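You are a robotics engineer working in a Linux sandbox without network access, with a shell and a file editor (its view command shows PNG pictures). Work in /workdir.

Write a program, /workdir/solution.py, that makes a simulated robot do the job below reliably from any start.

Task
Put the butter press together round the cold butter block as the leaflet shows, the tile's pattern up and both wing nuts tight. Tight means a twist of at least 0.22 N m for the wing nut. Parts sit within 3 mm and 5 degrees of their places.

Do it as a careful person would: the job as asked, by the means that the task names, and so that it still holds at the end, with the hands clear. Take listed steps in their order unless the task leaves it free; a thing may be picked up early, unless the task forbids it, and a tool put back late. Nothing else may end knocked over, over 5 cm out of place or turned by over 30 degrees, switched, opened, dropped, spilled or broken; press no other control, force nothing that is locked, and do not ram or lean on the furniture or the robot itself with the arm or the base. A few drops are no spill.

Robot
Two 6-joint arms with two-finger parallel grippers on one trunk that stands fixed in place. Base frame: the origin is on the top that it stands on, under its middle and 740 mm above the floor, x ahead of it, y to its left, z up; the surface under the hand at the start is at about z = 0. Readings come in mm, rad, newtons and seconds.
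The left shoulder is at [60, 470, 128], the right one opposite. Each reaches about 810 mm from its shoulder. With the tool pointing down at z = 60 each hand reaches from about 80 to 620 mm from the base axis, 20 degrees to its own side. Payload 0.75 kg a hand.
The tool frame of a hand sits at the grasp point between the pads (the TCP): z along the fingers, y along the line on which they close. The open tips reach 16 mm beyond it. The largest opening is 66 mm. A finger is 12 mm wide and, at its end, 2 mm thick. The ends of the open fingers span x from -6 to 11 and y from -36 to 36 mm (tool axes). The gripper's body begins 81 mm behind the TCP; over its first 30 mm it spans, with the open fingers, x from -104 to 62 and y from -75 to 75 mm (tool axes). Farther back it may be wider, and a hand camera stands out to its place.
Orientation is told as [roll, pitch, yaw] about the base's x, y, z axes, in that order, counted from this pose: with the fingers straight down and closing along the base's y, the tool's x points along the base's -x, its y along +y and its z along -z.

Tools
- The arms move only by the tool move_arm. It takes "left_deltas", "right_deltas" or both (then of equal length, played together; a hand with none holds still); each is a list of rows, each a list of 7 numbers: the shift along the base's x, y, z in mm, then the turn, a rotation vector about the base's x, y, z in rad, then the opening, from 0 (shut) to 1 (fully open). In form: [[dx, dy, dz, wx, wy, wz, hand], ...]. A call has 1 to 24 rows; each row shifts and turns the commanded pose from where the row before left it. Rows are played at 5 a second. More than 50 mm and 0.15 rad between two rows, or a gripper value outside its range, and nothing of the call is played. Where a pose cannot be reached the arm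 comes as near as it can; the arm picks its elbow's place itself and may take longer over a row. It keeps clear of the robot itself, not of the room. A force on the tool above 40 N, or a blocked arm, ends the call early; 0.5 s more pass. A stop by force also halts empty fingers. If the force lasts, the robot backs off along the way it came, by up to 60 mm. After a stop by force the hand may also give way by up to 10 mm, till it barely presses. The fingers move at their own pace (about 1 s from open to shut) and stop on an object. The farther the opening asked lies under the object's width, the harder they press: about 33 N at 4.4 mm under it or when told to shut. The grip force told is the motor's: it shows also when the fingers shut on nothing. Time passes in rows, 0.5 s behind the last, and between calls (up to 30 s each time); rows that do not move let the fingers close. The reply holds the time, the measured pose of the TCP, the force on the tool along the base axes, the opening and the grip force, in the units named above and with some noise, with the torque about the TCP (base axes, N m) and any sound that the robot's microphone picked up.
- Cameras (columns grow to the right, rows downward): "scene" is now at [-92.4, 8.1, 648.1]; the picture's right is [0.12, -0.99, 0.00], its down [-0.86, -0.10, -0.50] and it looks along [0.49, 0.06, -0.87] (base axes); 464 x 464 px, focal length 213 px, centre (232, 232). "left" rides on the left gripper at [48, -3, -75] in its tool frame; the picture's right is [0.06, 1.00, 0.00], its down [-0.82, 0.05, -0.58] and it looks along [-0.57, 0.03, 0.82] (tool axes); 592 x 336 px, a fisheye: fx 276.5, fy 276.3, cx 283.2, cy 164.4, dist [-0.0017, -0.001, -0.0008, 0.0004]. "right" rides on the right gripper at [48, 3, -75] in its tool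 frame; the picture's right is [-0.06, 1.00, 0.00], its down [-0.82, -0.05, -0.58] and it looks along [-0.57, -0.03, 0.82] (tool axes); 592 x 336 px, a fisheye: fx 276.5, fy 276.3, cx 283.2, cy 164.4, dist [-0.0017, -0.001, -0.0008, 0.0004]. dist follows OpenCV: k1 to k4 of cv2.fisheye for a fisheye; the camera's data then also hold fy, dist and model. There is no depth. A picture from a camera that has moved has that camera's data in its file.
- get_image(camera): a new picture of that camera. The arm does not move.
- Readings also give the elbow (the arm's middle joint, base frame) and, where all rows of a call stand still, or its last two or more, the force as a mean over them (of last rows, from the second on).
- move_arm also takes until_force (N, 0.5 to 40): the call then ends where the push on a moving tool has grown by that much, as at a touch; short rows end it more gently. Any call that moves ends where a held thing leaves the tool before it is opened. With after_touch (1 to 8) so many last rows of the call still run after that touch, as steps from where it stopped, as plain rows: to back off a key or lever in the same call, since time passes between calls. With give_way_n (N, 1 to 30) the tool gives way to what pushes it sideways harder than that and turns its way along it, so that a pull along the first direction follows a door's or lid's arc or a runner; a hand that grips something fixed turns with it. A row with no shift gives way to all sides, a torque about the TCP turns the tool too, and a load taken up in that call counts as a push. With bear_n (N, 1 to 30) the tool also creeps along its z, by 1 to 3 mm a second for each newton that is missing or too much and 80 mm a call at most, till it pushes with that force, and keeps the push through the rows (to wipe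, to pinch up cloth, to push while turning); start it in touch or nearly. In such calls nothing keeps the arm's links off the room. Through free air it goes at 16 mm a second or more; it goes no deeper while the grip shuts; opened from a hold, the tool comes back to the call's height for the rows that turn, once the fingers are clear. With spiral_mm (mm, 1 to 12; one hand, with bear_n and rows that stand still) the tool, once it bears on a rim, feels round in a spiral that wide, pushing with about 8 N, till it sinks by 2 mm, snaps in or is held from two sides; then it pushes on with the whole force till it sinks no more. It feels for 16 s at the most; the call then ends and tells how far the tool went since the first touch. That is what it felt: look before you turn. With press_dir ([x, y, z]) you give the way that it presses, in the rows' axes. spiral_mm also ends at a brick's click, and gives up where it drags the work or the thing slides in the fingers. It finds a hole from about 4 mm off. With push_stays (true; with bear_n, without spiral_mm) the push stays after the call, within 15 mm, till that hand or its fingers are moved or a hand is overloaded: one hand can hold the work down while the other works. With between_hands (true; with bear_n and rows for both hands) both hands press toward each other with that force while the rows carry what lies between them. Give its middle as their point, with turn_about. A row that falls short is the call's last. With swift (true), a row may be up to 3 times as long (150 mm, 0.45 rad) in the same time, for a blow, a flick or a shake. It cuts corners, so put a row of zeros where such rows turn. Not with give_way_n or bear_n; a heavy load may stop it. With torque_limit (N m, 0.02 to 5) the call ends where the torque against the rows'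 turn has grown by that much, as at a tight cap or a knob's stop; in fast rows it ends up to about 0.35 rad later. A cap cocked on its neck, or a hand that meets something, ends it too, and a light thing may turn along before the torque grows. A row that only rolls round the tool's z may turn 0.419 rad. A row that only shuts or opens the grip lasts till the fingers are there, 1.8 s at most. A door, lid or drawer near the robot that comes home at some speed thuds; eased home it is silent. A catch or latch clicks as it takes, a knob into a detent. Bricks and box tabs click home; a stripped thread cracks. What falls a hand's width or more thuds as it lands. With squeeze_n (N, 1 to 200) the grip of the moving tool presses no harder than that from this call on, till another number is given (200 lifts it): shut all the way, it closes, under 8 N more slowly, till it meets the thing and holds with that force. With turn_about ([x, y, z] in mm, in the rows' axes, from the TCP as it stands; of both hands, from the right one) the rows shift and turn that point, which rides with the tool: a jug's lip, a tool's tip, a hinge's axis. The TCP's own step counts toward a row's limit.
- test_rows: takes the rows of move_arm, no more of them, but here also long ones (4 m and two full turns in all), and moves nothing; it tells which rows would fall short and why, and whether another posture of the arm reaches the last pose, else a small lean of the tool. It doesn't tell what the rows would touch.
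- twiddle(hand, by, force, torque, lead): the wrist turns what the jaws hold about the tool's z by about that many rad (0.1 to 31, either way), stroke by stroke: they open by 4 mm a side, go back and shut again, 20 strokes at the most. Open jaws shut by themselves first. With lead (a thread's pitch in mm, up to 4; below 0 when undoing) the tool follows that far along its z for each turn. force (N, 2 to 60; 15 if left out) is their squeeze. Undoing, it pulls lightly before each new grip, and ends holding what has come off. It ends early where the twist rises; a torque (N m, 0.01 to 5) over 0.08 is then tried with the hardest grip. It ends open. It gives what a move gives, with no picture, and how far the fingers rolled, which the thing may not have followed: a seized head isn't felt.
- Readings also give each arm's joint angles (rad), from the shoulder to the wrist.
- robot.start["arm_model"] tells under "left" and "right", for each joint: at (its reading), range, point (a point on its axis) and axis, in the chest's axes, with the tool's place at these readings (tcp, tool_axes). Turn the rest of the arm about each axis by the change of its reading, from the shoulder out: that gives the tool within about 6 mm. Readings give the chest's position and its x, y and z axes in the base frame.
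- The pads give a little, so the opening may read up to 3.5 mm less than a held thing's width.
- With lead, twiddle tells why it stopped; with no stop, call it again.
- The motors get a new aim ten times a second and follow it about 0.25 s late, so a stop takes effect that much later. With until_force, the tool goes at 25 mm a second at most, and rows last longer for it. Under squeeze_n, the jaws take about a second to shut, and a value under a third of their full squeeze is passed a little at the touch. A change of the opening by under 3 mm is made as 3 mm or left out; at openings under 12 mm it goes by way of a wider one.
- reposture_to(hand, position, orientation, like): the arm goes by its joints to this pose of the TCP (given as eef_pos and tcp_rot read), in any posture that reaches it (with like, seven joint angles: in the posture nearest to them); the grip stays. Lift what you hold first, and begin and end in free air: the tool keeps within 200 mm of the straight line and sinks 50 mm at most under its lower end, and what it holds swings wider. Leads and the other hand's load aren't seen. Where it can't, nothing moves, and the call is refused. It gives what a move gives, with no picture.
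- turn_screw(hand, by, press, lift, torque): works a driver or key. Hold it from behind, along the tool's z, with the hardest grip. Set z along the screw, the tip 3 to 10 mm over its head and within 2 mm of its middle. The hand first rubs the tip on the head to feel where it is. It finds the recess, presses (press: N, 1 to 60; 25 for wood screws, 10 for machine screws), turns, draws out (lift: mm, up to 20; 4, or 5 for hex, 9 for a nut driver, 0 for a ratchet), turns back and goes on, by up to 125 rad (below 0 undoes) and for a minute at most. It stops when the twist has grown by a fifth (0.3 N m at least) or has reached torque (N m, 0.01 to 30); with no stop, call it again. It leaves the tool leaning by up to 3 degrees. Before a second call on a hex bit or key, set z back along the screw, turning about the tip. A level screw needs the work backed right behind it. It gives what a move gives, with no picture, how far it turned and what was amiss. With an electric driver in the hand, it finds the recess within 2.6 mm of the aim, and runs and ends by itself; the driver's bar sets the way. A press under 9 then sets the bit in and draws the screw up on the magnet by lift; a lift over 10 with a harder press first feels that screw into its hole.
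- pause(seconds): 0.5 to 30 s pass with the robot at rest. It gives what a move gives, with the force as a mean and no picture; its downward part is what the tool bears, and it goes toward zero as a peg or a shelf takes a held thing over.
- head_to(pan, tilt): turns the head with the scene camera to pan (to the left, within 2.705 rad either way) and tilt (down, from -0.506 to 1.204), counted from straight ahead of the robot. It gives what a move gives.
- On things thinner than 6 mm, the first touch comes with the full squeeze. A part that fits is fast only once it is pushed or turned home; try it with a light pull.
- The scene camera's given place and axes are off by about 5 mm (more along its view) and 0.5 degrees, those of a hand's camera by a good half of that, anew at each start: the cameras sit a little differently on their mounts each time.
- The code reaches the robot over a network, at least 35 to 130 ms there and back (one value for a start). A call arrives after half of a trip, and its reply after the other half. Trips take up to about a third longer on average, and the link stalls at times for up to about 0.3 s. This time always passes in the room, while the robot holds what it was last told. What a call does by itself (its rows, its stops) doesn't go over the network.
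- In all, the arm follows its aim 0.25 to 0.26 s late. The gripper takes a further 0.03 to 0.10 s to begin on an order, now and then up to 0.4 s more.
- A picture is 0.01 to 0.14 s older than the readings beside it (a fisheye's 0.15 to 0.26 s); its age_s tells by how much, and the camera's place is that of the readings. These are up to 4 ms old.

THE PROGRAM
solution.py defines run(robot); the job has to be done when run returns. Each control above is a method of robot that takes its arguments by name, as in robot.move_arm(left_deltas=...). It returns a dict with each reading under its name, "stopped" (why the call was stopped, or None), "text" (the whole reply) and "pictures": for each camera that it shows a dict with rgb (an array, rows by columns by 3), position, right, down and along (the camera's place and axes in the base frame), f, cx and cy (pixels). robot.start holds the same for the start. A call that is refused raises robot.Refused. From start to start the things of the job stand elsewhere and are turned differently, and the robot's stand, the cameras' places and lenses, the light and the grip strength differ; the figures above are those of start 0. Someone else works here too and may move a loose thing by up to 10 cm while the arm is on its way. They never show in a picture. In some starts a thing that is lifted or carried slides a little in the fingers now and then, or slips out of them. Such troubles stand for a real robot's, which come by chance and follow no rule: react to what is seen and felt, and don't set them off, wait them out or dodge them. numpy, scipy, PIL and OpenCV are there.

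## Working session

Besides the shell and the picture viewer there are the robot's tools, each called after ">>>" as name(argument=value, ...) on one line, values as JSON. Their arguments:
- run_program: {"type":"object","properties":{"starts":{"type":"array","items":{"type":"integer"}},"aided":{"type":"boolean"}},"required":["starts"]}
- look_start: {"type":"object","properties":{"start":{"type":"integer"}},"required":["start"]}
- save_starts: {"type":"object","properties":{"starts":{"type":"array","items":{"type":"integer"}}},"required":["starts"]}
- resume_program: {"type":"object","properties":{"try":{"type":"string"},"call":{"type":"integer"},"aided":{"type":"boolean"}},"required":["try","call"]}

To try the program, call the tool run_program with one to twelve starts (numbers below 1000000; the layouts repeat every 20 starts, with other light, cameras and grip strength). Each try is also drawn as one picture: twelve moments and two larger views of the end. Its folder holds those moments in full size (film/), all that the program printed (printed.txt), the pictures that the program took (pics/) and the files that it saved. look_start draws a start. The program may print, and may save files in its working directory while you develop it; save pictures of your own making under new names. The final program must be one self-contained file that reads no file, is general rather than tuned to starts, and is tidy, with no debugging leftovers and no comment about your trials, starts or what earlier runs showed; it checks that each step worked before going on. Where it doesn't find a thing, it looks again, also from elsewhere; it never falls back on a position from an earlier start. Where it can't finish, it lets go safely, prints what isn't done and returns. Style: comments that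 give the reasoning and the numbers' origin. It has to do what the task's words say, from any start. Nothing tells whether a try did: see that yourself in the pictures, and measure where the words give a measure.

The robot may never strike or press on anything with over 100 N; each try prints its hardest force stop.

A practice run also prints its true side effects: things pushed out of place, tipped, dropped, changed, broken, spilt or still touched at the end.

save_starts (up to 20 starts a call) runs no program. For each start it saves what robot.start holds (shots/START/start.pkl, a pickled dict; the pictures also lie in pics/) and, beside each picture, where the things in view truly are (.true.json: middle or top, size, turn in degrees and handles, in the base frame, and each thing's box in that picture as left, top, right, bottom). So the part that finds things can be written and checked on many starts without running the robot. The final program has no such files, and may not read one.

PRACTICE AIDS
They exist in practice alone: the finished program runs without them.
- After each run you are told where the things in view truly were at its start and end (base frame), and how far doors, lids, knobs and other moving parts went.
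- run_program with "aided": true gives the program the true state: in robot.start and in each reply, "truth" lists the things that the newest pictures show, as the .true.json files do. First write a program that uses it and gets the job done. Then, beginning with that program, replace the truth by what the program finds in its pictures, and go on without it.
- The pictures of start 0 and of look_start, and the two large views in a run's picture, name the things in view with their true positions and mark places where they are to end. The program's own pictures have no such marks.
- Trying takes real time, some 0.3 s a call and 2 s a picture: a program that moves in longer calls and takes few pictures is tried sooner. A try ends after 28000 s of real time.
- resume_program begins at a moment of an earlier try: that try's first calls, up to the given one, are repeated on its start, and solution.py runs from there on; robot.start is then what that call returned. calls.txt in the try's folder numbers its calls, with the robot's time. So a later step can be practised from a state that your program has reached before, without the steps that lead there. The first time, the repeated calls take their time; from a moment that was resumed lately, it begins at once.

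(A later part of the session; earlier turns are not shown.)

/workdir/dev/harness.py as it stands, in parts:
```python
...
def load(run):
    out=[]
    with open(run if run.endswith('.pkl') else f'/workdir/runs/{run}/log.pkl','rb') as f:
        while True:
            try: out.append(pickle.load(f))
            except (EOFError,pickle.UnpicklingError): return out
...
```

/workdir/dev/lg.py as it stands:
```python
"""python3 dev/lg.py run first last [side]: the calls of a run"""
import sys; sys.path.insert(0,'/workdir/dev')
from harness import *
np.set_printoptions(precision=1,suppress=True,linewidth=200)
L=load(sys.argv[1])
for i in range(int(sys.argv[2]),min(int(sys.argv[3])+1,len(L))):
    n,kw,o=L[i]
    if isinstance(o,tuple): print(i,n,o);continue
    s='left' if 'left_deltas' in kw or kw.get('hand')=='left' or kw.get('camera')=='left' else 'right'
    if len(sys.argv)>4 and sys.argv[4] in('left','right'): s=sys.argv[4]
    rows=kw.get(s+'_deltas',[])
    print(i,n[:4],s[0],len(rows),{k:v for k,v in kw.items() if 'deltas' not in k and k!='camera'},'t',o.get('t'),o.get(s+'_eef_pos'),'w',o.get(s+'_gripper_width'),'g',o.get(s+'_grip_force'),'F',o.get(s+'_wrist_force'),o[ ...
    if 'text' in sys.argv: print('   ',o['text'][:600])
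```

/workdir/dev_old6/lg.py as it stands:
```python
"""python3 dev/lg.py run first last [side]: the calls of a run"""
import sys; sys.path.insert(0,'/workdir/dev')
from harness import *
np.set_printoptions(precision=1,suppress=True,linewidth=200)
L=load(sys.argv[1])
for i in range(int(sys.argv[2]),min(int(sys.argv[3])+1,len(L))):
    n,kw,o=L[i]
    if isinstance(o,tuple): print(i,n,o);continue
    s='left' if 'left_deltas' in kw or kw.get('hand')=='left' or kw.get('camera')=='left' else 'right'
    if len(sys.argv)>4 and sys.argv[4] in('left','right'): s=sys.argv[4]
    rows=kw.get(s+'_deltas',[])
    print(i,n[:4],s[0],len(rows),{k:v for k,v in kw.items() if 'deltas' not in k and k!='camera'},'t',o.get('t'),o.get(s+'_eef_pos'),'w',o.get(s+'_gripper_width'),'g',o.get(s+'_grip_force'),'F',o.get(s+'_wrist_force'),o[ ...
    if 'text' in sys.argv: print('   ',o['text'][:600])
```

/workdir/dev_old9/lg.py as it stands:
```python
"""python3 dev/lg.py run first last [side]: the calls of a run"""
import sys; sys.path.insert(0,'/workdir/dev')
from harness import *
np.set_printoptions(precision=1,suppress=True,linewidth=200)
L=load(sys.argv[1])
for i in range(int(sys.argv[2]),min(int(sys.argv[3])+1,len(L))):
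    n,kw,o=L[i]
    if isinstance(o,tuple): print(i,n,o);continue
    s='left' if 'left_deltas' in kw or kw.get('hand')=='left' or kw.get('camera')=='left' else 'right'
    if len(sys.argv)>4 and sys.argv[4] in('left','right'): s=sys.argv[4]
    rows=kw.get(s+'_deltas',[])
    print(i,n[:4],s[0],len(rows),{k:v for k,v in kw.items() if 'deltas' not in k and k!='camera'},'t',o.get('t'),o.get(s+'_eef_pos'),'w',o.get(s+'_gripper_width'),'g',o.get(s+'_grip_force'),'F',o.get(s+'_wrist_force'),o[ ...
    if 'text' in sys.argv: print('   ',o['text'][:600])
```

>>> run_program(starts=[211,204,209,203,201,175,163,176,152,153,154,157], aided=true)

```text
start 211: the program ran to its end; ended at 1909 s after 952 calls; force stops 0; side effects: none; picture: runs/050_start211/film.png
truly, at the start (base frame, mm): butter press base middle [311.0, -72.0, 68.0], turned 178.0 degrees; pattern tile middle [259.0, -422.0, 18.0], turned -101.0 degrees; cold butter block middle [228.0, -234.0, 25.0], turned 130.0 degrees; long side board middle [256.0, 346.0, 40.0], turned -97.0 degrees; short end board middle [383.0, 363.0, 36.0], turned -97.0 degrees; spacer collar middle [449.0, -220.0, 14.0], turned 94.0 degrees; long side board middle [314.0, 339.0, 40.0], turned -97.0 degrees; short end board middle [380.0, 236.0, 36.0], turned -97.0 degrees; spacer collar middle [462.0, -354.0, 14.0], turned 36.0 degrees; red peg middle [462.0, 385.0, 39.0], turned 83.0 degrees; red peg middle [458.0, 349.0, 39.0], turned 83.0 degrees; red peg middle [454.0, 313.0, 39.0], turned 83.0 degrees; red peg middle [449.0, 278.0, 39.0], turned 83.0 degrees; plunger bar middle [360.0, -316.0, 23.0], turned -86.0 degrees; wing nut middle [494.0, -433.0, 17.0], turned 29.0 degrees; wing nut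 middle [516.0, -262.0, 9.0], turned -96.0 degrees
truly, at the end (base frame, mm): butter press base middle [226.0, 14.0, 68.0], turned 162.0 degrees; long side board middle [216.0, -18.0, 54.0], turned -18.0 degrees; short end board middle [173.0, 31.0, 58.0], turned 72.0 degrees; spacer collar middle [321.0, -16.0, 111.0], turned 138.0 degrees; long side board middle [237.0, 46.0, 54.0], turned -18.0 degrees; short end board middle [279.0, -3.0, 58.0], turned -108.0 degrees; red peg middle [185.0, -23.0, 43.0], turned 38.0 degrees; red peg middle [238.0, -40.0, 43.0], turned 38.0 degrees; red peg middle [213.0, 68.0, 43.0], turned -142.0 degrees; red peg middle [267.0, 51.0, 43.0], turned 178.0 degrees; plunger bar middle [226.0, 13.0, 90.0], turned 162.0 degrees; wing nut middle [130.0, 44.0, 130.0], turned 5.0 degrees; wing nut middle [321.0, -16.0, 130.0], turned 178.0 degrees; green parts board middle [350.0, 305.0, 12.0], turned -97.0 degrees; green parts board middle [360.0, -316.0, 4.0], turned -86.0 degrees; vinegar cruet middle [275.0, -790.0, 46.0], turned 90.0 degrees
2515s real, cpu 113, mem 237 1 troubles | done

start 204: the program ran to its end; ended at 1959 s after 1004 calls; force stops 0; side effects: none; picture: runs/050_start204/film.png
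truly, at the start (base frame, mm): butter press base middle [305.0, 109.0, 68.0], turned 167.0 degrees; pattern tile middle [182.0, -279.0, 14.0], turned -155.0 degrees; cold butter block middle [213.0, -187.0, 23.0], turned -171.0 degrees; long side board middle [247.0, 432.0, 40.0], turned -104.0 degrees; short end board middle [375.0, 433.0, 36.0], turned -104.0 degrees; spacer collar middle [455.0, -85.0, 11.0], turned -21.0 degrees; long side board middle [304.0, 418.0, 40.0], turned -104.0 degrees; short end board middle [356.0, 308.0, 36.0], turned -104.0 degrees; spacer collar middle [449.0, -359.0, 11.0], turned -93.0 degrees; red peg middle [457.0, 445.0, 39.0], turned 76.0 degrees; red peg middle [448.0, 410.0, 39.0], turned 76.0 degrees; red peg middle [439.0, 376.0, 39.0], turned 76.0 degrees; red peg middle [431.0, 341.0, 39.0], turned 76.0 degrees; plunger bar middle [370.0, -222.0, 23.0], turned -90.0 degrees; wing nut middle [523.0, -237.0, 9.0], turned 3.0 degrees; wing nut middle [474.0, -307.0, 17.0], turned 127.0 degrees
truly, at the end (base frame, mm): butter press base middle [215.0, 17.0, 68.0], turned 164.0 degrees; long side board middle [206.0, -16.0, 54.0], turned 163.0 degrees; short end board middle [162.0, 33.0, 58.0], turned -107.0 degrees; spacer collar middle [312.0, -12.0, 111.0], turned -11.0 degrees; long side board middle [225.0, 49.0, 54.0], turned 164.0 degrees; short end board middle [269.0, 1.0, 58.0], turned -107.0 degrees; spacer collar middle [120.0, 45.0, 112.0], turned 78.0 degrees; red peg middle [255.0, 55.0, 43.0], turned 153.0 degrees; red peg middle [229.0, -37.0, 43.0], turned 41.0 degrees; red peg middle [176.0, -21.0, 43.0], turned -73.0 degrees; red peg middle [202.0, 70.0, 43.0], turned 171.0 degrees; plunger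 bar middle [215.0, 16.0, 90.0], turned 164.0 degrees; wing nut middle [311.0, -11.0, 130.0], turned 9.0 degrees; wing nut middle [119.0, 45.0, 130.0], turned 0.0 degrees; green parts board middle [336.0, 379.0, 12.0], turned -104.0 degrees; vinegar cruet middle [275.0, -690.0, 46.0], turned 90.0 degrees
2567s real, cpu 104, mem 231 0 troubles | done

start 209: the program ran to its end; ended at 1988 s after 969 calls; force stops 0; side effects: none; picture: runs/050_start209/film.png
truly, at the start (base frame, mm): butter press base middle [328.0, -8.0, 68.0], turned -45.0 degrees; pattern tile middle [238.0, -441.0, 18.0], turned -69.0 degrees; cold butter block middle [207.0, -218.0, 22.0], turned 115.0 degrees; long side board middle [263.0, 351.0, 40.0], turned -92.0 degrees; short end board middle [388.0, 378.0, 36.0], turned -92.0 degrees; spacer collar middle [459.0, -205.0, 14.0], turned 126.0 degrees; long side board middle [321.0, 349.0, 40.0], turned -92.0 degrees; short end board middle [396.0, 252.0, 36.0], turned -92.0 degrees; red peg middle [465.0, 407.0, 39.0], turned 88.0 degrees; red peg middle [464.0, 371.0, 39.0], turned 88.0 degrees; red peg middle [463.0, 335.0, 39.0], turned 88.0 degrees; red peg middle [461.0, 299.0, 39.0], turned 88.0 degrees; plunger bar middle [365.0, -284.0, 23.0], turned -103.0 degrees; wing nut middle [445.0, -442.0, 17.0], turned -65.0 degrees; green parts board middle [362.0, 317.0, 12.0], turned -92.0 degrees; butter press leaflet middle [645.0, -45.0, 133.0], turned -89.0 degrees
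truly, at the end (base frame, mm): butter press base middle [226.0, 13.0, 68.0], turned -18.0 degrees; long side board middle [216.0, -19.0, 54.0], turned -18.0 degrees; short end board middle [173.0, 31.0, 58.0], turned 72.0 degrees; spacer collar middle [322.0, -17.0, 111.0], turned 164.0 degrees; long side board middle [237.0, 46.0, 54.0], turned -18.0 degrees; short end board middle [280.0, -4.0, 58.0], turned -109.0 degrees; red peg middle [185.0, -24.0, 43.0], turned 53.0 degrees; red peg middle [238.0, -41.0, 43.0], turned 38.0 degrees; red peg middle [214.0, 68.0, 43.0], turned -141.0 degrees; red peg middle [267.0, 50.0, 43.0], turned -163.0 degrees; plunger bar middle [227.0, 12.0, 90.0], turned -18.0 degrees; wing nut middle [131.0, 44.0, 130.0], turned -156.0 degrees; wing nut middle [321.0, -17.0, 130.0], turned -18.0 degrees; green parts board middle [361.0, 317.0, 12.0], turned -92.0 degrees; green parts board middle [370.0, -322.0, 4.0], turned -90.0 degrees; vinegar cruet middle [275.0, -790.0, 46.0], turned 90.0 degrees
2550s real, cpu 116, mem 234 2 troubles | done

start 203: the program ran to its end; ended at 1826 s after 955 calls; force stops 0; side effects: none; picture: runs/050_start203/film.png
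truly, at the start (base frame, mm): butter press base middle [319.0, 80.0, 68.0], turned 65.0 degrees; pattern tile middle [216.0, -287.0, 16.0], turned -123.0 degrees; cold butter block middle [102.0, -129.0, 17.0], turned -4.0 degrees; long side board middle [268.0, 455.0, 40.0], turned -97.0 degrees; short end board middle [395.0, 471.0, 36.0], turned -97.0 degrees; spacer collar middle [422.0, -275.0, 14.0], turned 1.0 degrees; long side board middle [325.0, 448.0, 40.0], turned -97.0 degrees; short end board middle [390.0, 344.0, 36.0], turned -97.0 degrees; spacer collar middle [425.0, -234.0, 14.0], turned 180.0 degrees; red peg middle [474.0, 493.0, 39.0], turned 83.0 degrees; red peg middle [470.0, 457.0, 39.0], turned 83.0 degrees; red peg middle [465.0, 421.0, 39.0], turned 83.0 degrees; red peg middle [460.0, 385.0, 39.0], turned 83.0 degrees; plunger bar middle [370.0, -222.0, 23.0], turned -90.0 degrees; wing nut middle [514.0, -278.0, 10.0], turned -76.0 degrees; wing nut middle [512.0, -187.0, 17.0], turned 116.0 degrees
truly, at the end (base frame, mm): butter press base middle [187.0, 47.0, 68.0], turned 153.0 degrees; long side board middle [172.0, 17.0, 54.0], turned 153.0 degrees; short end board middle [138.0, 73.0, 58.0], turned -118.0 degrees; spacer collar middle [98.0, 93.0, 112.0], turned 21.0 degrees; long side board middle [203.0, 77.0, 54.0], turned 153.0 degrees; short end board middle [237.0, 21.0, 58.0], turned -118.0 degrees; spacer collar middle [276.0, 1.0, 112.0], turned -155.0 degrees; red peg middle [234.0, 76.0, 43.0], turned 142.0 degrees; red peg middle [190.0, -9.0, 43.0], turned 7.0 degrees; red peg middle [141.0, 18.0, 43.0], turned 29.0 degrees; red peg middle [184.0, 102.0, 43.0], turned 170.0 degrees; plunger bar middle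 [187.0, 46.0, 91.0], turned -27.0 degrees; wing nut middle [40.0, 73.0, 8.0], turned 82.0 degrees; wing nut middle [276.0, 1.0, 138.0], turned -118.0 degrees; green parts board middle [363.0, 412.0, 12.0], turned -97.0 degrees; vinegar cruet middle [275.0, -690.0, 46.0], turned 90.0 degrees
2207s real, cpu 122, mem 230 8 troubles | GAVE UP too many attempts have failed ['tightening the wing nuts']

start 201: the program ran to its end; ended at 2478 s after 1283 calls; force stops 0; side effects: none; picture: runs/050_start201/film.png
truly, at the start (base frame, mm): butter press base middle [344.0, 46.0, 68.0], turned -90.0 degrees; pattern tile middle [187.0, -327.0, 18.0], turned -122.0 degrees; cold butter block middle [167.0, -146.0, 23.0], turned 72.0 degrees; long side board middle [202.0, 387.0, 40.0], turned -96.0 degrees; short end board middle [329.0, 406.0, 36.0], turned -96.0 degrees; spacer collar middle [466.0, -355.0, 11.0], turned -94.0 degrees; long side board middle [260.0, 381.0, 40.0], turned -96.0 degrees; short end board middle [328.0, 280.0, 36.0], turned -96.0 degrees; spacer collar middle [424.0, -348.0, 14.0], turned -94.0 degrees; red peg middle [407.0, 431.0, 39.0], turned 84.0 degrees; red peg middle [404.0, 395.0, 39.0], turned 84.0 degrees; red peg middle [400.0, 359.0, 39.0], turned 84.0 degrees; red peg middle [397.0, 323.0, 39.0], turned 84.0 degrees; plunger bar middle [320.0, -272.0, 23.0], turned -90.0 degrees; wing nut middle [418.0, -109.0, 9.0], turned 47.0 degrees; wing nut middle [391.0, -399.0, 17.0], turned -141.0 degrees
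truly, at the end (base frame, mm): butter press base middle [226.0, 19.0, 68.0], turned -24.0 degrees; long side board middle [213.0, -12.0, 54.0], turned -24.0 degrees; short end board middle [176.0, 42.0, 58.0], turned -115.0 degrees; spacer collar middle [318.0, -22.0, 111.0], turned -43.0 degrees; long side board middle [241.0, 50.0, 54.0], turned -24.0 degrees; short end board middle [278.0, -4.0, 58.0], turned -115.0 degrees; spacer collar middle [136.0, 60.0, 111.0], turned -36.0 degrees; red peg middle [182.0, -13.0, 43.0], turned -81.0 degrees; red peg middle [232.0, -37.0, 43.0], turned -57.0 degrees; red peg middle [220.0, 74.0, 43.0], turned -149.0 degrees; red peg middle [271.0, 51.0, 43.0], turned -171.0 degrees; plunger bar middle [227.0, 18.0, 90.0], turned -24.0 degrees; wing nut middle [318.0, -22.0, 130.0], turned 26.0 degrees; wing nut middle [135.0, 60.0, 130.0], turned 65.0 degrees; green parts board middle [298.0, 347.0, 12.0], turned -95.0 degrees; green parts board middle [320.0, -272.0, 4.0], turned -90.0 degrees
3185s real, cpu 128, mem 231 1 troubles | done

start 175: the program ran to its end; ended at 2348 s after 1187 calls; force stops 0; side effects: none; picture: runs/050_start175/film.png
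truly, at the start (base frame, mm): butter press base middle [342.0, -14.0, 68.0], turned -77.0 degrees; pattern tile middle [230.0, -436.0, 18.0], turned -49.0 degrees; cold butter block middle [181.0, -210.0, 21.0], turned -169.0 degrees; long side board middle [266.0, 316.0, 40.0], turned -86.0 degrees; short end board middle [387.0, 357.0, 36.0], turned -86.0 degrees; spacer collar middle [451.0, -190.0, 13.0], turned 97.0 degrees; long side board middle [324.0, 321.0, 40.0], turned -86.0 degrees; short end board middle [408.0, 232.0, 36.0], turned -86.0 degrees; red peg middle [461.0, 395.0, 39.0], turned 94.0 degrees; red peg middle [463.0, 359.0, 39.0], turned 94.0 degrees; red peg middle [466.0, 323.0, 39.0], turned 94.0 degrees; red peg middle [468.0, 287.0, 39.0], turned 94.0 degrees; plunger bar middle [360.0, -320.0, 23.0], turned -93.0 degrees; wing nut middle [453.0, -359.0, 21.0], turned 177.0 degrees; wing nut middle [485.0, -305.0, 17.0], turned -8.0 degrees; green parts board middle [368.0, 294.0, 12.0], turned -86.0 degrees
truly, at the end (base frame, mm): butter press base middle [222.0, 15.0, 68.0], turned -23.0 degrees; long side board middle [210.0, -16.0, 54.0], turned -23.0 degrees; short end board middle [171.0, 37.0, 58.0], turned -113.0 degrees; spacer collar middle [315.0, -23.0, 111.0], turned 73.0 degrees; long side board middle [236.0, 47.0, 54.0], turned -23.0 degrees; short end board middle [274.0, -7.0, 58.0], turned -113.0 degrees; spacer collar middle [131.0, 53.0, 111.0], turned -53.0 degrees; red peg middle [178.0, -18.0, 43.0], turned 36.0 degrees; red peg middle [230.0, -39.0, 43.0], turned 34.0 degrees; red peg middle [215.0, 70.0, 43.0], turned -146.0 degrees; red peg middle [267.0, 48.0, 43.0], turned -169.0 degrees; plunger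 bar middle [223.0, 14.0, 90.0], turned -23.0 degrees; wing nut middle [130.0, 54.0, 130.0], turned 60.0 degrees; wing nut middle [315.0, -24.0, 130.0], turned 48.0 degrees; green parts board middle [360.0, -320.0, 4.0], turned -93.0 degrees; green parts board middle [367.0, 294.0, 12.0], turned -86.0 degrees
3101s real, cpu 103, mem 236 1 troubles | done

start 163: the program ran to its end; ended at 2895 s after 1496 calls; force stops 0; side effects: none; picture: runs/050_start163/film.png
truly, at the start (base frame, mm): butter press base middle [319.0, 80.0, 68.0], turned 65.0 degrees; pattern tile middle [216.0, -287.0, 16.0], turned -123.0 degrees; cold butter block middle [102.0, -129.0, 17.0], turned -4.0 degrees; long side board middle [268.0, 455.0, 40.0], turned -97.0 degrees; short end board middle [395.0, 471.0, 36.0], turned -97.0 degrees; spacer collar middle [422.0, -275.0, 14.0], turned 1.0 degrees; long side board middle [325.0, 448.0, 40.0], turned -97.0 degrees; short end board middle [390.0, 344.0, 36.0], turned -97.0 degrees; spacer collar middle [425.0, -234.0, 14.0], turned 180.0 degrees; red peg middle [474.0, 493.0, 39.0], turned 83.0 degrees; red peg middle [470.0, 457.0, 39.0], turned 83.0 degrees; red peg middle [465.0, 421.0, 39.0], turned 83.0 degrees; red peg middle [460.0, 385.0, 39.0], turned 83.0 degrees; plunger bar middle [370.0, -222.0, 23.0], turned -90.0 degrees; wing nut middle [514.0, -278.0, 10.0], turned -76.0 degrees; wing nut middle [512.0, -187.0, 17.0], turned 116.0 degrees
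truly, at the end (base frame, mm): butter press base middle [194.0, 16.0, 68.0], turned 157.0 degrees; long side board middle [181.0, -15.0, 54.0], turned 156.0 degrees; short end board middle [143.0, 38.0, 58.0], turned 66.0 degrees; spacer collar middle [103.0, 55.0, 112.0], turned 33.0 degrees; long side board middle [208.0, 47.0, 54.0], turned 157.0 degrees; short end board middle [246.0, -7.0, 58.0], turned -114.0 degrees; spacer collar middle [285.0, -24.0, 111.0], turned -152.0 degrees; red peg middle [239.0, 48.0, 43.0], turned 151.0 degrees; red peg middle [200.0, -39.0, 43.0], turned 13.0 degrees; red peg middle [150.0, -17.0, 43.0], turned 29.0 degrees; red peg middle [187.0, 71.0, 43.0], turned 168.0 degrees; plunger bar middle [194.0, 15.0, 90.0], turned -23.0 degrees; wing nut middle [102.0, 55.0, 130.0], turned 136.0 degrees; wing nut middle [286.0, -24.0, 130.0], turned 166.0 degrees; green parts board middle [363.0, 412.0, 12.0], turned -97.0 degrees; vinegar cruet middle [275.0, -690.0, 46.0], turned 90.0 degrees
3814s real, cpu 152, mem 232 4 troubles | done

start 176: the program ran to its end; ended at 2070 s after 1053 calls; force stops 0; side effects: none; picture: runs/050_start176/film.png
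truly, at the start (base frame, mm): butter press base middle [312.0, -21.0, 68.0], turned -142.0 degrees; pattern tile middle [242.0, -408.0, 18.0], turned -170.0 degrees; cold butter block middle [135.0, -222.0, 17.0], turned 140.0 degrees; long side board middle [253.0, 336.0, 40.0], turned -101.0 degrees; short end board middle [381.0, 343.0, 36.0], turned -101.0 degrees; spacer collar middle [461.0, -200.0, 14.0], turned 78.0 degrees; long side board middle [310.0, 324.0, 40.0], turned -101.0 degrees; short end board middle [368.0, 217.0, 36.0], turned -101.0 degrees; spacer collar middle [499.0, -265.0, 14.0], turned 79.0 degrees; red peg middle [462.0, 359.0, 39.0], turned 79.0 degrees; red peg middle [455.0, 324.0, 39.0], turned 79.0 degrees; red peg middle [448.0, 288.0, 39.0], turned 79.0 degrees; red peg middle [440.0, 253.0, 39.0], turned 79.0 degrees; plunger bar middle [378.0, -371.0, 23.0], turned -105.0 degrees; wing nut middle [542.0, -330.0, 9.0], turned -150.0 degrees; wing nut middle [496.0, -467.0, 8.0], turned -31.0 degrees
truly, at the end (base frame, mm): butter press base middle [221.0, 18.0, 68.0], turned 164.0 degrees; long side board middle [212.0, -15.0, 54.0], turned -16.0 degrees; short end board middle [167.0, 34.0, 58.0], turned 73.0 degrees; long side board middle [231.0, 50.0, 54.0], turned -16.0 degrees; short end board middle [275.0, 2.0, 58.0], turned -107.0 degrees; spacer collar middle [316.0, -11.0, 111.0], turned 172.0 degrees; red peg middle [181.0, -20.0, 43.0], turned -53.0 degrees; red peg middle [234.0, -36.0, 43.0], turned -49.0 degrees; red peg middle [207.0, 71.0, 43.0], turned -140.0 degrees; red peg middle [261.0, 55.0, 43.0], turned 174.0 degrees; plunger bar middle [221.0, 17.0, 90.0], turned -17.0 degrees; wing nut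 middle [317.0, -10.0, 130.0], turned -179.0 degrees; wing nut middle [125.0, 46.0, 130.0], turned -154.0 degrees; green parts board middle [376.0, -319.0, 4.0], turned -92.0 degrees; green parts board middle [343.0, 288.0, 12.0], turned -101.0 degrees; vinegar cruet middle [275.0, -790.0, 46.0], turned 90.0 degrees
2850s real, cpu 117, mem 237 2 troubles | done

start 152: the program ran to its end; ended at 1944 s after 1011 calls; force stops 0; side effects: none; picture: runs/050_start152/film.png
truly, at the start (base frame, mm): butter press base middle [349.0, 4.0, 68.0], turned -155.0 degrees; pattern tile middle [248.0, -373.0, 18.0], turned -18.0 degrees; cold butter block middle [244.0, -201.0, 25.0], turned 162.0 degrees; long side board middle [256.0, 328.0, 40.0], turned -91.0 degrees; short end board middle [380.0, 358.0, 36.0], turned -91.0 degrees; spacer collar middle [437.0, -185.0, 11.0], turned 102.0 degrees; long side board middle [314.0, 327.0, 40.0], turned -91.0 degrees; short end board middle [390.0, 232.0, 36.0], turned -91.0 degrees; spacer collar middle [457.0, -257.0, 14.0], turned -166.0 degrees; red peg middle [457.0, 389.0, 39.0], turned 89.0 degrees; red peg middle [456.0, 353.0, 39.0], turned 89.0 degrees; red peg middle [456.0, 317.0, 39.0], turned 89.0 degrees; red peg middle [455.0, 281.0, 39.0], turned 89.0 degrees; plunger bar middle [370.0, -322.0, 23.0], turned -90.0 degrees; wing nut middle [478.0, -341.0, 17.0], turned -17.0 degrees; green parts board middle [355.0, 296.0, 12.0], turned -91.0 degrees
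truly, at the end (base frame, mm): butter press base middle [233.0, 16.0, 68.0], turned 166.0 degrees; long side board middle [225.0, -17.0, 54.0], turned -14.0 degrees; short end board middle [179.0, 30.0, 58.0], turned -105.0 degrees; spacer collar middle [329.0, -8.0, 111.0], turned 88.0 degrees; long side board middle [242.0, 49.0, 54.0], turned -14.0 degrees; short end board middle [287.0, 2.0, 58.0], turned -105.0 degrees; spacer collar middle [136.0, 40.0, 112.0], turned -115.0 degrees; red peg middle [194.0, -23.0, 43.0], turned 41.0 degrees; red peg middle [248.0, -37.0, 43.0], turned 42.0 degrees; red peg middle [217.0, 69.0, 43.0], turned -138.0 degrees; red peg middle [271.0, 55.0, 43.0], turned -150.0 degrees; plunger bar middle [233.0, 15.0, 90.0], turned 166.0 degrees; wing nut middle [136.0, 40.0, 130.0], turned 11.0 degrees; wing nut middle [330.0, -8.0, 130.0], turned 3.0 degrees; green parts board middle [354.0, 297.0, 12.0], turned -91.0 degrees; green parts board middle [370.0, -322.0, 4.0], turned -90.0 degrees
2476s real, cpu 101, mem 238 0 troubles | done

start 153: the program ran to its end; ended at 2190 s after 1126 calls; force stops 0; side effects: none; picture: runs/050_start153/film.png
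truly, at the start (base frame, mm): butter press base middle [365.0, -72.0, 68.0], turned -133.0 degrees; pattern tile middle [249.0, -485.0, 18.0], turned -21.0 degrees; cold butter block middle [116.0, -309.0, 17.0], turned 150.0 degrees; long side board middle [240.0, 289.0, 40.0], turned -96.0 degrees; short end board middle [367.0, 308.0, 36.0], turned -96.0 degrees; spacer collar middle [444.0, -456.0, 14.0], turned 37.0 degrees; long side board middle [298.0, 283.0, 40.0], turned -96.0 degrees; short end board middle [366.0, 181.0, 36.0], turned -96.0 degrees; red peg middle [446.0, 332.0, 39.0], turned 84.0 degrees; red peg middle [442.0, 296.0, 39.0], turned 84.0 degrees; red peg middle [439.0, 260.0, 39.0], turned 84.0 degrees; red peg middle [435.0, 224.0, 39.0], turned 84.0 degrees; plunger bar middle [339.0, -383.0, 23.0], turned -79.0 degrees; wing nut middle [428.0, -377.0, 17.0], turned 33.0 degrees; green parts board middle [337.0, 249.0, 12.0], turned -96.0 degrees; butter press leaflet middle [624.0, -54.0, 133.0], turned -87.0 degrees
truly, at the end (base frame, mm): butter press base middle [237.0, 21.0, 68.0], turned 165.0 degrees; long side board middle [229.0, -12.0, 54.0], turned -15.0 degrees; short end board middle [183.0, 35.0, 58.0], turned -105.0 degrees; long side board middle [246.0, 54.0, 54.0], turned -15.0 degrees; short end board middle [292.0, 7.0, 58.0], turned -105.0 degrees; spacer collar middle [333.0, -4.0, 112.0], turned 119.0 degrees; red peg middle [198.0, -18.0, 43.0], turned 30.0 degrees; red peg middle [252.0, -33.0, 43.0], turned 42.0 degrees; red peg middle [222.0, 74.0, 43.0], turned -140.0 degrees; red peg middle [276.0, 60.0, 43.0], turned -162.0 degrees; plunger bar middle [237.0, 20.0, 90.0], turned -14.0 degrees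; wing nut middle [334.0, -4.0, 130.0], turned -129.0 degrees; wing nut middle [140.0, 46.0, 130.0], turned -123.0 degrees; green parts board middle [339.0, -383.0, 4.0], turned -79.0 degrees; green parts board middle [336.0, 249.0, 12.0], turned -96.0 degrees
2825s real, cpu 132, mem 236 1 troubles | done

start 154: the program ran to its end; ended at 2417 s after 1185 calls; force stops 0; side effects: none; picture: runs/050_start154/film.png
truly, at the start (base frame, mm): butter press base middle [324.0, 63.0, 68.0], turned -174.0 degrees; pattern tile middle [152.0, -296.0, 15.0], turned -148.0 degrees; cold butter block middle [134.0, -124.0, 17.0], turned -129.0 degrees; long side board middle [270.0, 442.0, 40.0], turned -97.0 degrees; short end board middle [397.0, 459.0, 36.0], turned -97.0 degrees; spacer collar middle [475.0, -288.0, 11.0], turned 149.0 degrees; long side board middle [328.0, 435.0, 40.0], turned -97.0 degrees; short end board middle [394.0, 332.0, 36.0], turned -97.0 degrees; spacer collar middle [303.0, -123.0, 14.0], turned -84.0 degrees; red peg middle [477.0, 481.0, 39.0], turned 83.0 degrees; red peg middle [472.0, 446.0, 39.0], turned 83.0 degrees; red peg middle [468.0, 410.0, 39.0], turned 83.0 degrees; red peg middle [464.0, 374.0, 39.0], turned 83.0 degrees; plunger bar middle [339.0, -295.0, 23.0], turned 74.0 degrees; wing nut middle [439.0, -211.0, 17.0], turned -119.0 degrees; wing nut middle [384.0, -136.0, 17.0], turned -98.0 degrees
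truly, at the end (base frame, mm): butter press base middle [244.0, 27.0, 68.0], turned 171.0 degrees; long side board middle [240.0, -6.0, 54.0], turned 171.0 degrees; short end board middle [190.0, 36.0, 58.0], turned -99.0 degrees; spacer collar middle [343.0, 13.0, 111.0], turned -131.0 degrees; long side board middle [250.0, 61.0, 54.0], turned 171.0 degrees; short end board middle [300.0, 19.0, 58.0], turned -99.0 degrees; red peg middle [279.0, 70.0, 43.0], turned 162.0 degrees; red peg middle [265.0, -25.0, 43.0], turned 48.0 degrees; red peg middle [210.0, -16.0, 43.0], turned 69.0 degrees; red peg middle [224.0, 78.0, 43.0], turned -177.0 degrees; plunger bar middle [245.0, 26.0, 90.0], turned -9.0 degrees; wing nut middle [146.0, 42.0, 130.0], turned -66.0 degrees; wing nut middle [343.0, 12.0, 130.0], turned -129.0 degrees; green parts board middle [365.0, 400.0, 12.0], turned -97.0 degrees; vinegar cruet middle [275.0, -690.0, 46.0], turned 90.0 degrees; green parts board middle [331.0, -249.0, 4.0], turned -96.0 degrees
2945s real, cpu 149, mem 235 5 troubles | done

start 157: the program ran to its end; ended at 1815 s after 927 calls; force stops 0; side effects: none; picture: runs/050_start157/film.png
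truly, at the start (base frame, mm): butter press base middle [340.0, 10.0, 68.0], turned 167.0 degrees; pattern tile middle [145.0, -294.0, 10.0], turned 1.0 degrees; cold butter block middle [149.0, -202.0, 17.0], turned 146.0 degrees; long side board middle [254.0, 360.0, 40.0], turned -109.0 degrees; short end board middle [382.0, 351.0, 36.0], turned -109.0 degrees; spacer collar middle [481.0, -198.0, 14.0], turned 157.0 degrees; long side board middle [309.0, 342.0, 40.0], turned -109.0 degrees; short end board middle [353.0, 228.0, 36.0], turned -109.0 degrees; spacer collar middle [520.0, -307.0, 10.0], turned -142.0 degrees; red peg middle [464.0, 357.0, 39.0], turned 71.0 degrees; red peg middle [453.0, 323.0, 39.0], turned 71.0 degrees; red peg middle [441.0, 288.0, 39.0], turned 71.0 degrees; red peg middle [430.0, 254.0, 39.0], turned 71.0 degrees; plunger bar middle [316.0, -312.0, 23.0], turned 92.0 degrees; wing nut middle [466.0, -251.0, 17.0], turned 140.0 degrees; wing nut middle [519.0, -386.0, 9.0], turned -39.0 degrees
truly, at the end (base frame, mm): butter press base middle [224.0, 10.0, 68.0], turned 161.0 degrees; long side board middle [212.0, -22.0, 54.0], turned -19.0 degrees; short end board middle [171.0, 29.0, 58.0], turned 71.0 degrees; spacer collar middle [318.0, -22.0, 111.0], turned 155.0 degrees; long side board middle [235.0, 43.0, 54.0], turned -19.0 degrees; short end board middle [277.0, -7.0, 58.0], turned -110.0 degrees; spacer collar middle [130.0, 43.0, 112.0], turned 68.0 degrees; red peg middle [234.0, -44.0, 43.0], turned -29.0 degrees; red peg middle [181.0, -26.0, 43.0], turned 37.0 degrees; red peg middle [212.0, 64.0, 43.0], turned -143.0 degrees; red peg middle [266.0, 46.0, 43.0], turned 172.0 degrees; plunger bar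 middle [223.0, 10.0, 90.0], turned 161.0 degrees; wing nut middle [129.0, 43.0, 130.0], turned 10.0 degrees; wing nut middle [318.0, -22.0, 130.0], turned 133.0 degrees; green parts board middle [338.0, 300.0, 12.0], turned -108.0 degrees; green parts board middle [370.0, -322.0, 4.0], turned -90.0 degrees
2409s real, cpu 98, mem 233 0 troubles | done
```

```bash
cd /workdir; for s in 211 204 209 203 201 175 163 176 152 153 154 157; do echo "## $s"; grep -E "Trouble|  ! " runs/050_start$s/out.txt | cut -c1-160; done
```

```text
## 211
Trouble: the plunger bar is not in its place.
  ! 909 stopped in row 5 (right hand): the torque grew by the amount asked; the commanded pose is  2.66
  ! 939 stopped in row 6 (right hand): the torque grew by the amount asked; the commanded pose is  3.78
## 204
  ! 942 stopped in row 8 (right hand): the torque grew by the amount asked; the commanded pose is  1.26
  ! 969 stopped in row 8 (right hand): the torque grew by the amount asked; the commanded pose is  5.59
  ! 989 stopped in row 6 (right hand): the torque grew by the amount asked; the commanded pose is  5.6
## 209
Trouble: the fingers did not close on the wing nut.
Trouble: the wing nut is not where it was.
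  ! 888 stopped in row 11 (right hand): the torque grew by the amount asked; the commanded pose is 3.85
  ! 912 stopped in row 5 (right hand): the torque grew by the amount asked; the commanded pose is  3.51
  ! 939 stopped in row 7 (right hand): the torque grew by the amount asked; the commanded pose is  2.97
  ! 957 stopped in row 6 (right hand): the torque grew by the amount asked; the commanded pose is  4.24
## 203
Trouble: a wing nut is not seen on its rod.
Trouble: a wing nut is not seen on its rod.
Trouble: a wing nut is not seen on its rod.
Trouble: a wing nut is not seen on its rod.
Trouble: a wing nut is not seen on its rod.
Trouble: a wing nut is not seen on its rod.
Trouble: a wing nut is not seen on its rod.
Trouble: a wing nut is not seen on its rod.
## 201
Trouble: the plunger bar is not in its place.
  ! 1206 stopped in row 22 (right hand): the torque grew by the amount asked; the commanded pose is 1.38
  ! 1246 stopped in row 21 (right hand): the torque grew by the amount asked; the commanded pose is 1.52
  ! 1270 stopped in row 12 (right hand): the torque grew by the amount asked; the commanded pose is 2.03
## 175
  ! 2 stopped in row 22 (right hand): the arm was blocked; the commanded pose is now the measure 415.64
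Trouble: stopped in row 22 (right hand): the arm was blocked; the commanded pose is now the measured one.
  ! 1114 stopped in row 18 (right hand): the torque grew by the amount asked; the commanded pose is 1.02
  ! 1153 stopped in row 24 (right hand): the torque grew by the amount asked; the commanded pose is 0.99
  ! 1174 stopped in row 7 (right hand): the torque grew by the amount asked; the commanded pose is  0.77
## 163
  ! 93 stopped in row 8 (right hand): the held thing left the tool; the commanded pose is now the 8.56
Trouble: stopped in row 8 (right hand): the held thing left the tool; the commanded pose is now the measured one.
  ! 94 stopped in row 1 (right hand): the held thing left the tool; the commanded pose is now the 0.14
Trouble: stopped in row 1 (right hand): the held thing left the tool; the commanded pose is now the measured one.
Trouble: the pattern tile is not where it was.
  ! 984 stopped in row 6 (right hand): the torque grew by the amount asked; the commanded pose is  1.93
  ! 1003 stopped in row 7 (right hand): the torque grew by the amount asked; the commanded pose is  2.13
  ! 1036 stopped in row 6 (right hand): the torque grew by the amount asked; the commanded pose is  2.49
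  ! 1063 stopped in row 7 (right hand): the torque grew by the amount asked; the commanded pose is  4.55
  ! 1084 stopped in row 9 (right hand): the torque grew by the amount asked; the commanded pose is  3.87
  ! 1108 stopped in row 5 (right hand): the torque grew by the amount asked; the commanded pose is  2.44
  ! 1299 stopped in row 5 (right hand): the torque grew by the amount asked; the commanded pose is  2.66
Trouble: a wing nut does not get tight.
  ! 1486 stopped in row 5 (right hand): the torque grew by the amount asked; the commanded pose is  4.47
## 176
Trouble: the butter is not where it was.
  ! 654 stopped in row 5 (right hand): the force on the tool changed by as much as was asked; the  8.45
Trouble: stopped in row 5 (right hand): the force on the tool changed by as much as was asked; the commanded pose now lies on the row's line, as far along as th
  ! 959 stopped in row 15 (right hand): the torque grew by the amount asked; the commanded pose is 2.01
  ! 1004 stopped in row 6 (right hand): the torque grew by the amount asked; the commanded pose is  3.51
  ! 1025 stopped in row 10 (right hand): the torque grew by the amount asked; the commanded pose is 3.57
  ! 1044 stopped in row 11 (right hand): the torque grew by the amount asked; the commanded pose is 2.45
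## 152
  ! 960 stopped in row 6 (right hand): the torque grew by the amount asked; the commanded pose is  5.22
  ! 979 stopped in row 6 (right hand): the torque grew by the amount asked; the commanded pose is  6.19
  ! 998 stopped in row 9 (right hand): the torque grew by the amount asked; the commanded pose is  3.91
## 153
Trouble: the plunger bar is not in its place.
  ! 1060 stopped in row 21 (right hand): the torque grew by the amount asked; the commanded pose is 2.23
  ! 1089 stopped in row 4 (right hand): the torque grew by the amount asked; the commanded pose is  1.93
  ! 1109 stopped in row 7 (right hand): the torque grew by the amount asked; the commanded pose is  0.88
## 154
  ! 55 stopped in row 5 (left hand): the arm was blocked; the commanded pose is now the measured  70.29
Trouble: stopped in row 5 (left hand): the arm was blocked; the commanded pose is now the measured one.
  ! 199 stopped in row 5 (left hand): the held thing left the tool; the commanded pose is now the  448.44
Trouble: stopped in row 5 (left hand): the held thing left the tool; the commanded pose is now the measured one.
  ! 268 stopped in row 8 (left hand): the held thing left the tool; the commanded pose is now the  9.68
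Trouble: stopped in row 8 (left hand): the held thing left the tool; the commanded pose is now the measured one.
  ! 753 stopped in row 8 (right hand): the held thing left the tool; the commanded pose is now the 16.58
Trouble: stopped in row 8 (right hand): the held thing left the tool; the commanded pose is now the measured one.
  ! 802 stopped in row 7 (right hand): the held thing left the tool; the commanded pose is now the 17.27
Trouble: stopped in row 7 (right hand): the held thing left the tool; the commanded pose is now the measured one.
  ! 1113 stopped in row 19 (right hand): the torque grew by the amount asked; the commanded pose is 1.26
  ! 1149 stopped in row 18 (right hand): the torque grew by the amount asked; the commanded pose is 2.43
  ! 1168 stopped in row 8 (right hand): the torque grew by the amount asked; the commanded pose is  1.97
## 157
  ! 890 stopped in row 9 (right hand): the torque grew by the amount asked; the commanded pose is  3.26
  ! 913 stopped in row 5 (right hand): the torque grew by the amount asked; the commanded pose is  3.77
```

```bash
cd /workdir; f=runs/050_start203/out.txt; grep -E "slide|plan|dragged|base now" $f | cut -c1-200; n=$(grep -n "== wing nut" $f | head -1 | cut -d: -f1); tail -n +$n $f | cut -c1-200 | head -120
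```

```text
slide 2001.66 -> 12.77 2.79 [   0.    0. -300.  210.   30.    0.]
 plan 10.67 23 left 0.31 37.7 [ 24.74  27.07 132.82   0.08]
 dragged [ 0.   0.  22.   0.9  1.9  1.5] [-15.44 -15.9    8.27  -0.04] [-2.4 20.1  6.5] 60.7
 base now [  -1.3   -3.1 2597.7  185.6   30.    -0.4] [([179.0, 31.0, 68.0], 148.0)]
slide 44.64 -> 12.77 2.79 [   0.    0. -300.  210.   30.    0.]
 plan 58.11 10 left 0.49 -0.72 [ 0.29  0.17  0.   14.19]
 dragged [  0.    0.   19.3 -13.6  -6.9   1.1] [-17.46 -19.1   10.84  -0.03] [ 2.3 21.3  3. ] 58.8
 base now [   0.3   -7.7 2666.6  191.5   51.6   -1. ] [([185.0, 52.0, 68.0], 152.0)]
slide 112.92 -> 12.77 2.79 [   0.    0. -300.  210.   30.    0.]
 plan 5.85 7 left 0.4 -0.72 [0.   0.   0.12 2.93]
 dragged [ 0.   0.  17.8 -8.2 -4.9  1.1] [-13.38 -18.89  10.67  -0.02] [ 0.2 25.1  4.5] 58.6
 base now [   0.1   -7.  2684.4  193.7   46.4   -1. ] [([187.0, 47.0, 68.0], 153.0)]
== wing nut [-100.    0.] call 741 t 1390.9
 seen 0.58 [-6.  0.  6.] slope 1.53 T[5,3,2|z10 y-74 t86]
 grips inf 3.13 44.0 False
 near 0.67 [ 0.85 -0.42  0.04]
 shut 42.6 [ 2.2  2.8 -3.8 -1.7  1.3 -0.7] [-0.7 -0.1  5.5]
 in hand 0.75 [-20.5 -37.    2.1   0.8   0.   -0.7]
 lay 2.02 [ 340. -260.    8.] slope 0.19 lean -0.72
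 seen 0.69 [ 0. -2. -3.] slope 0.02 T[5,3,-2|z21 y-135 t0]
 grips 0.44 inf 0 False
 near 0.66 [-0.34 -0.29  1.12]
 shut 17.0 [-0.5  4.9 -7.4 -0.4  0.4  0.5] [2.4 0.2 3.5]
 held 0.72 0.83 [-15.6  -0.5  -3.2   0.5  -0.2   0.3]
 hover 0 [210.4 -29.2   0.5   1.1  -2.9  23.5]
 press [212.8 -32.2  -0.5   2.4  -2.2  16. ] [0.6 4.7 0.5]
   10.9(4.2,-0.9) d6.1 -0.5(1.4,0.5)
 -> [  48.7 -103.3  -25.2    1.3    0.4   -0.5]
 held 0.75 0.77 [-55.8 110.2  51.1   0.5  -0.4  -1. ]
 sits 0.72 1.0 [-11.8   6.1  35.1   1.    0.3  -0.1] T[6,6,-3|z138 y-115 t0]
== wing nut [100.   0.] call 794 t 1504.5
 seen 0.53 [-5. -4. 11.] slope 1.57 T[5,3,-1|z17 y119 t90]
 grips inf 10.75 12.0 False
 near 0.58 [ 0.6  -0.75 -0.13]
 shut 11.8 [ 6.6  1.6 -1.6 -2.3 -0.2 -1.3] [-2.9 -2.2  5.2]
 in hand 0.72 [ 92.   33.9 -31.7   0.6   3.2  -0.2]
 lay 11.43 [ 340. -260.    8.] slope 1.67 lean -0.24
 seen 0.69 [ 1. -0. -2.] slope 1.58 T[6,4,-1|z17 y43 t90]
 grips inf 9.43 44.0 True
 near 0.7 [-0.13  0.17  0.62]
 shut 43.0 [-6.1 -7.9 -1.4 -1.9  0.3  1.7] [0.2 0.1 3.6]
 in hand 0.66 [ -2.7  -2.5 -13.9   0.1   0.9   0.4]
 lay 1.03 [ 340. -260.    8.] slope 0.01 lean -0.76
 seen 0.65 [-1.  2. -2.] slope 0.01 T[6,4,-2|z21 y-157 t0]
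 grips 0.73 inf 0 False
 near 0.68 [-0.09 -0.13  1.22]
 shut 17.0 [ 6.6  5.  -6.1  0.   0.4  1. ] [0.7 0.4 3.9]
 held 0.63 0.83 [-5.3 21.5  4.2  0.1 -0.1  0.4]
 hover 0 [-201.6    0.9    0.1   -0.3    1.9   17.3]
 press [-201.4    0.3   -1.9   -0.     2.6   11.5] [3.8 8.9 1.6]
   10.4(-0.6,2.6) 11.7(-2.8,0.6) 1.6(0.9,-0.2)
 -> [ -6.  -18.1 -17.7   0.3   0.1   0.7]
 held 0.63 0.81 [ -7.  -26.1   9.8   0.6  -0.2  -0.7]
 sits 0.75 1.0 [-27.4  -4.3 -27.4   0.9   0.5  -0.4] T[6,6,-3|z138 y-118 t0]
== screw 117.8 call 867 t 1658.6
  nut 0.73 [-4.1  1.8  0.  -1. ] 7.5 T[7,7,-4|z138 y-115 t0]
  resettle [-25.7 -47.   21.8   7.5   3.6  -3. ]
 stroke 1.41 1.4 16.2 [  0.1 -10.4  -1.7] 0.11 False
  nut 0.27 [1570.8    1.7   -4.5  -10.9] 7.22 T[7,2,-15|z138 y-115 t0]
Trouble: a wing nut is not seen on its rod.
== screw 117.8 call 887 t 1695.6
  nut 0.27 [1618.5    5.5  -13.4    3. ] 7.22 T[8,-9,0|z138 y-115 t0]
Trouble: a wing nut is not seen on its rod.
== screw 117.8 call 896 t 1712.0
  nut 0.29 [1197.     3.5    4.1   -8.7] 7.22 T[12,8,-12|z138 y-115 t0]
Trouble: a wing nut is not seen on its rod.
== screw 117.8 call 905 t 1728.1
  nut 0.24 [-256.2    1.1   -3.5   -3. ] 7.22 T[7,2,-6|z138 y-115 t0]
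Trouble: a wing nut is not seen on its rod.
== screw 117.8 call 914 t 1744.7
  nut 0.24 [-155.     1.    -3.4   -5.1] 7.22 T[7,2,-8|z138 y-115 t0]
Trouble: a wing nut is not seen on its rod.
== screw 117.8 call 925 t 1766.1
  nut 0.24 [-154.8    0.7   -3.6   -4.1] 7.22 T[7,2,-7|z138 y-115 t0]
Trouble: a wing nut is not seen on its rod.
== screw 117.8 call 934 t 1783.3
  nut 0.3 [1194.1    4.1    3.8   -8.4] 7.22 T[12,8,-11|z138 y-115 t0]
Trouble: a wing nut is not seen on its rod.
== screw 117.8 call 945 t 1804.3
  nut 0.25 [ 2.  -0.1 -3.1 -5. ] 7.22 T[6,2,-7|z138 y-115 t0]
Trouble: a wing nut is not seen on its rod.
TRUE tile(0,0,32,t0) bloc(-1,-0,59,t0) boar(-0,34,54,t0) boar(55,-1,58,t0) coll(100,-1,112,t0) boar(-1,-34,54,t0) boar(-56,0,58,t0) coll(-100,1,112,t0) peg(-29,-47,43,t0) peg(-28,49,43,t0) peg(28,47,4
GAVE UP too many attempts have failed ['tightening the wing nuts']
```

```bash
cd /workdir; head -12 runs/050_start175/out.txt | cut -c1-200; python3 dev/lg.py 050_start175 1 8 right | cut -c1-330; python3 - <<'E'
import sys; sys.path.insert(0,'/workdir/dev')
from harness import *
np.set_printoptions(precision=2,suppress=True,linewidth=200)
for run in ('050_start175','049_start175'):
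    L=load(run)
    for i in range(0,4):
        o=L[i][2];print(run,i,L[i][0],o['right_eef_pos'],o['right_tcp_rot'],o['right_joint angles'])
    print(np.array(L[2][1]['right_deltas'])[:6])
E
```

```text
 fold [ 11.    5.   -0.2 -29.8  60.9  13.2] [1.126, 0.963, 0.0, 0.021, 0.003, 2.215, 1.117] None
  ! 2 stopped in row 22 (right hand): the arm was blocked; the commanded pose is now the measure 415.64
Trouble: stopped in row 22 (right hand): the arm was blocked; the commanded pose is now the measured one.
 fold [11.   8.   0.  -0.5  1.9  9.1] [0.984, 0.311, 0.0, 1.009, 0.01, 1.833, 0.981] None
base right 5
base left 7
leaflet 0.82 [ -3.5   0.4 -62.4 545.7 -13.1   0.4] base [   0.     0.  1782.3  346.6  -20.8    1.3] [ 10.   8.  -7. -82.  20. -17.] [-19.   8. -15.  -2. -59. -44.]
 found plunger bar 0.77 [ 359. -328.   24.] 0.01 T[-1,-8,1|z23 y-93 t0]
 found pattern tile 0.71 [ 227. -442.   18.] 0.01 T[-3,-6,0|z18 y-49 t0]
 found butter 0.65 [ 182. -213.   22.] 0.12 T[1,-3,1|z21 y-169 t5]
 found wing nut 0.75 [ 452. -368.   18.] 0.05 T[-1,-9,-3|z21 y177 t0]
 found wing nut 0.73 [ 485. -314.   17.] 1.58 T[-0,-9,0|z17 y-8 t90]
1 repo r 0 {'hand': 'right', 'position': [254.14, -62.58, 233.3], 'orientation': [-0.040000000000000015, 0.02100000000000013, 0.009000000000000001], 'like': [1.126, 0.902, 0.0, 0.199, 0.003, 2.086, 1.117]} t 1.8 [283.1, -2.0, 217.1] w 66.0 g 0.1 F [-3.2, -5.7, -5.2]  
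2 move r 22 {} t 7.3 [341.7, -42.6, 249.7] w 66.0 g 0.1 F [-2.0, -3.2, -2.5] stopped in row 22 (right hand): the arm was blocked; the commanded pose is now the measured one 
3 move r 4 {} t 8.8 [341.7, -42.6, 249.6] w 66.0 g 0.1 F [-2.5, -3.4, -2.4]  
4 move r 0 {} t 10.2 [341.8, -42.6, 249.5] w 66.0 g 0.1 F [-1.1, -2.2, -1.2]  
5 repo r 0 {'hand': 'right', 'position': [299.53000000000003, -106.695, 279.5], 'orientation': [0.009000000000000001, 0.0040000000000000036, 0.005000000000000001], 'like': [0.984, 0.899, 0.0, 0.023, 0.01, 2.215, 0.986]} t 12.1 [300.0, -104.7, 270.4] w 66.0 g 0.0 F [-1.0, -0.6, -0.8]  
6 move r 19 {} t 16.6 [259.0, -447.0, 257.4] w 66.0 g 0.1 F [2.7, 0.9, 2.4]  
7 move r 0 {} t 19.6 [258.7, -447.1, 257.1] w 66.0 g 0.1 F [2.9, 0.8, 2.1]  
8 move r 16 {} t 23.4 [150.7, -409.6, 237.9] w 66.0 g 0.0 F [2.2, 2.1, 2.5]  
050_start175 0 start [288.4, 9.3, 203.3] [-0.04, 0.021, 0.009] [1.126, 0.902, 0.0, 0.199, 0.003, 2.086, 1.117]
050_start175 1 reposture_to [283.1, -2.0, 217.1] [-0.051, 0.026, 0.009] [1.126, 0.963, 0.0, 0.021, 0.003, 2.215, 1.117]
050_start175 2 move_arm [341.7, -42.6, 249.7] [0.009, 0.004, 0.005] [0.984, 0.899, 0.0, 0.021, 0.009, 2.215, 0.986]
050_start175 3 move_arm [341.7, -42.6, 249.6] [0.009, 0.004, 0.005] [0.984, 0.899, 0.0, 0.023, 0.01, 2.215, 0.986]
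[[  0.     0.     0.     0.     0.     0.     1.  ]
 [ 16.96 -22.55   7.43   0.     0.    -0.     1.  ]
 [ 14.85 -23.44   6.79   0.     0.    -0.     1.  ]
 [ 12.69 -24.12   6.13   0.     0.    -0.     1.  ]
 [ 10.52 -24.59   5.46   0.     0.    -0.     1.  ]
 [  8.34 -24.86   4.77   0.    -0.    -0.     1.  ]]
049_start175 0 start [288.4, 9.3, 203.3] [-0.04, 0.021, 0.009] [1.126, 0.902, 0.0, 0.199, 0.003, 2.086, 1.117]
049_start175 1 reposture_to [254.8, -61.5, 222.1] [-0.054, 0.028, 0.009] [1.126, 0.382, 0.0, 1.063, 0.002, 1.758, 1.115]
049_start175 2 move_arm [262.5, -447.9, 257.3] [-0.002, 0.016, 0.003] [0.11, -0.497, 0.0, 1.944, 0.0, 1.71, 0.105]
049_start175 3 move_arm [262.3, -447.9, 256.9] [-0.002, 0.018, 0.003] [0.108, -0.497, 0.0, 1.946, 0.0, 1.71, 0.105]
[[  0.     0.     0.     0.     0.     0.     1.  ]
 [ 16.96 -22.55   7.43   0.     0.    -0.     1.  ]
 [ 14.85 -23.44   6.79   0.     0.    -0.     1.  ]
 [ 12.69 -24.12   6.13   0.     0.    -0.     1.  ]
 [ 10.52 -24.59   5.46   0.     0.    -0.     1.  ]
 [  8.34 -24.86   4.77   0.    -0.    -0.     1.  ]]
```

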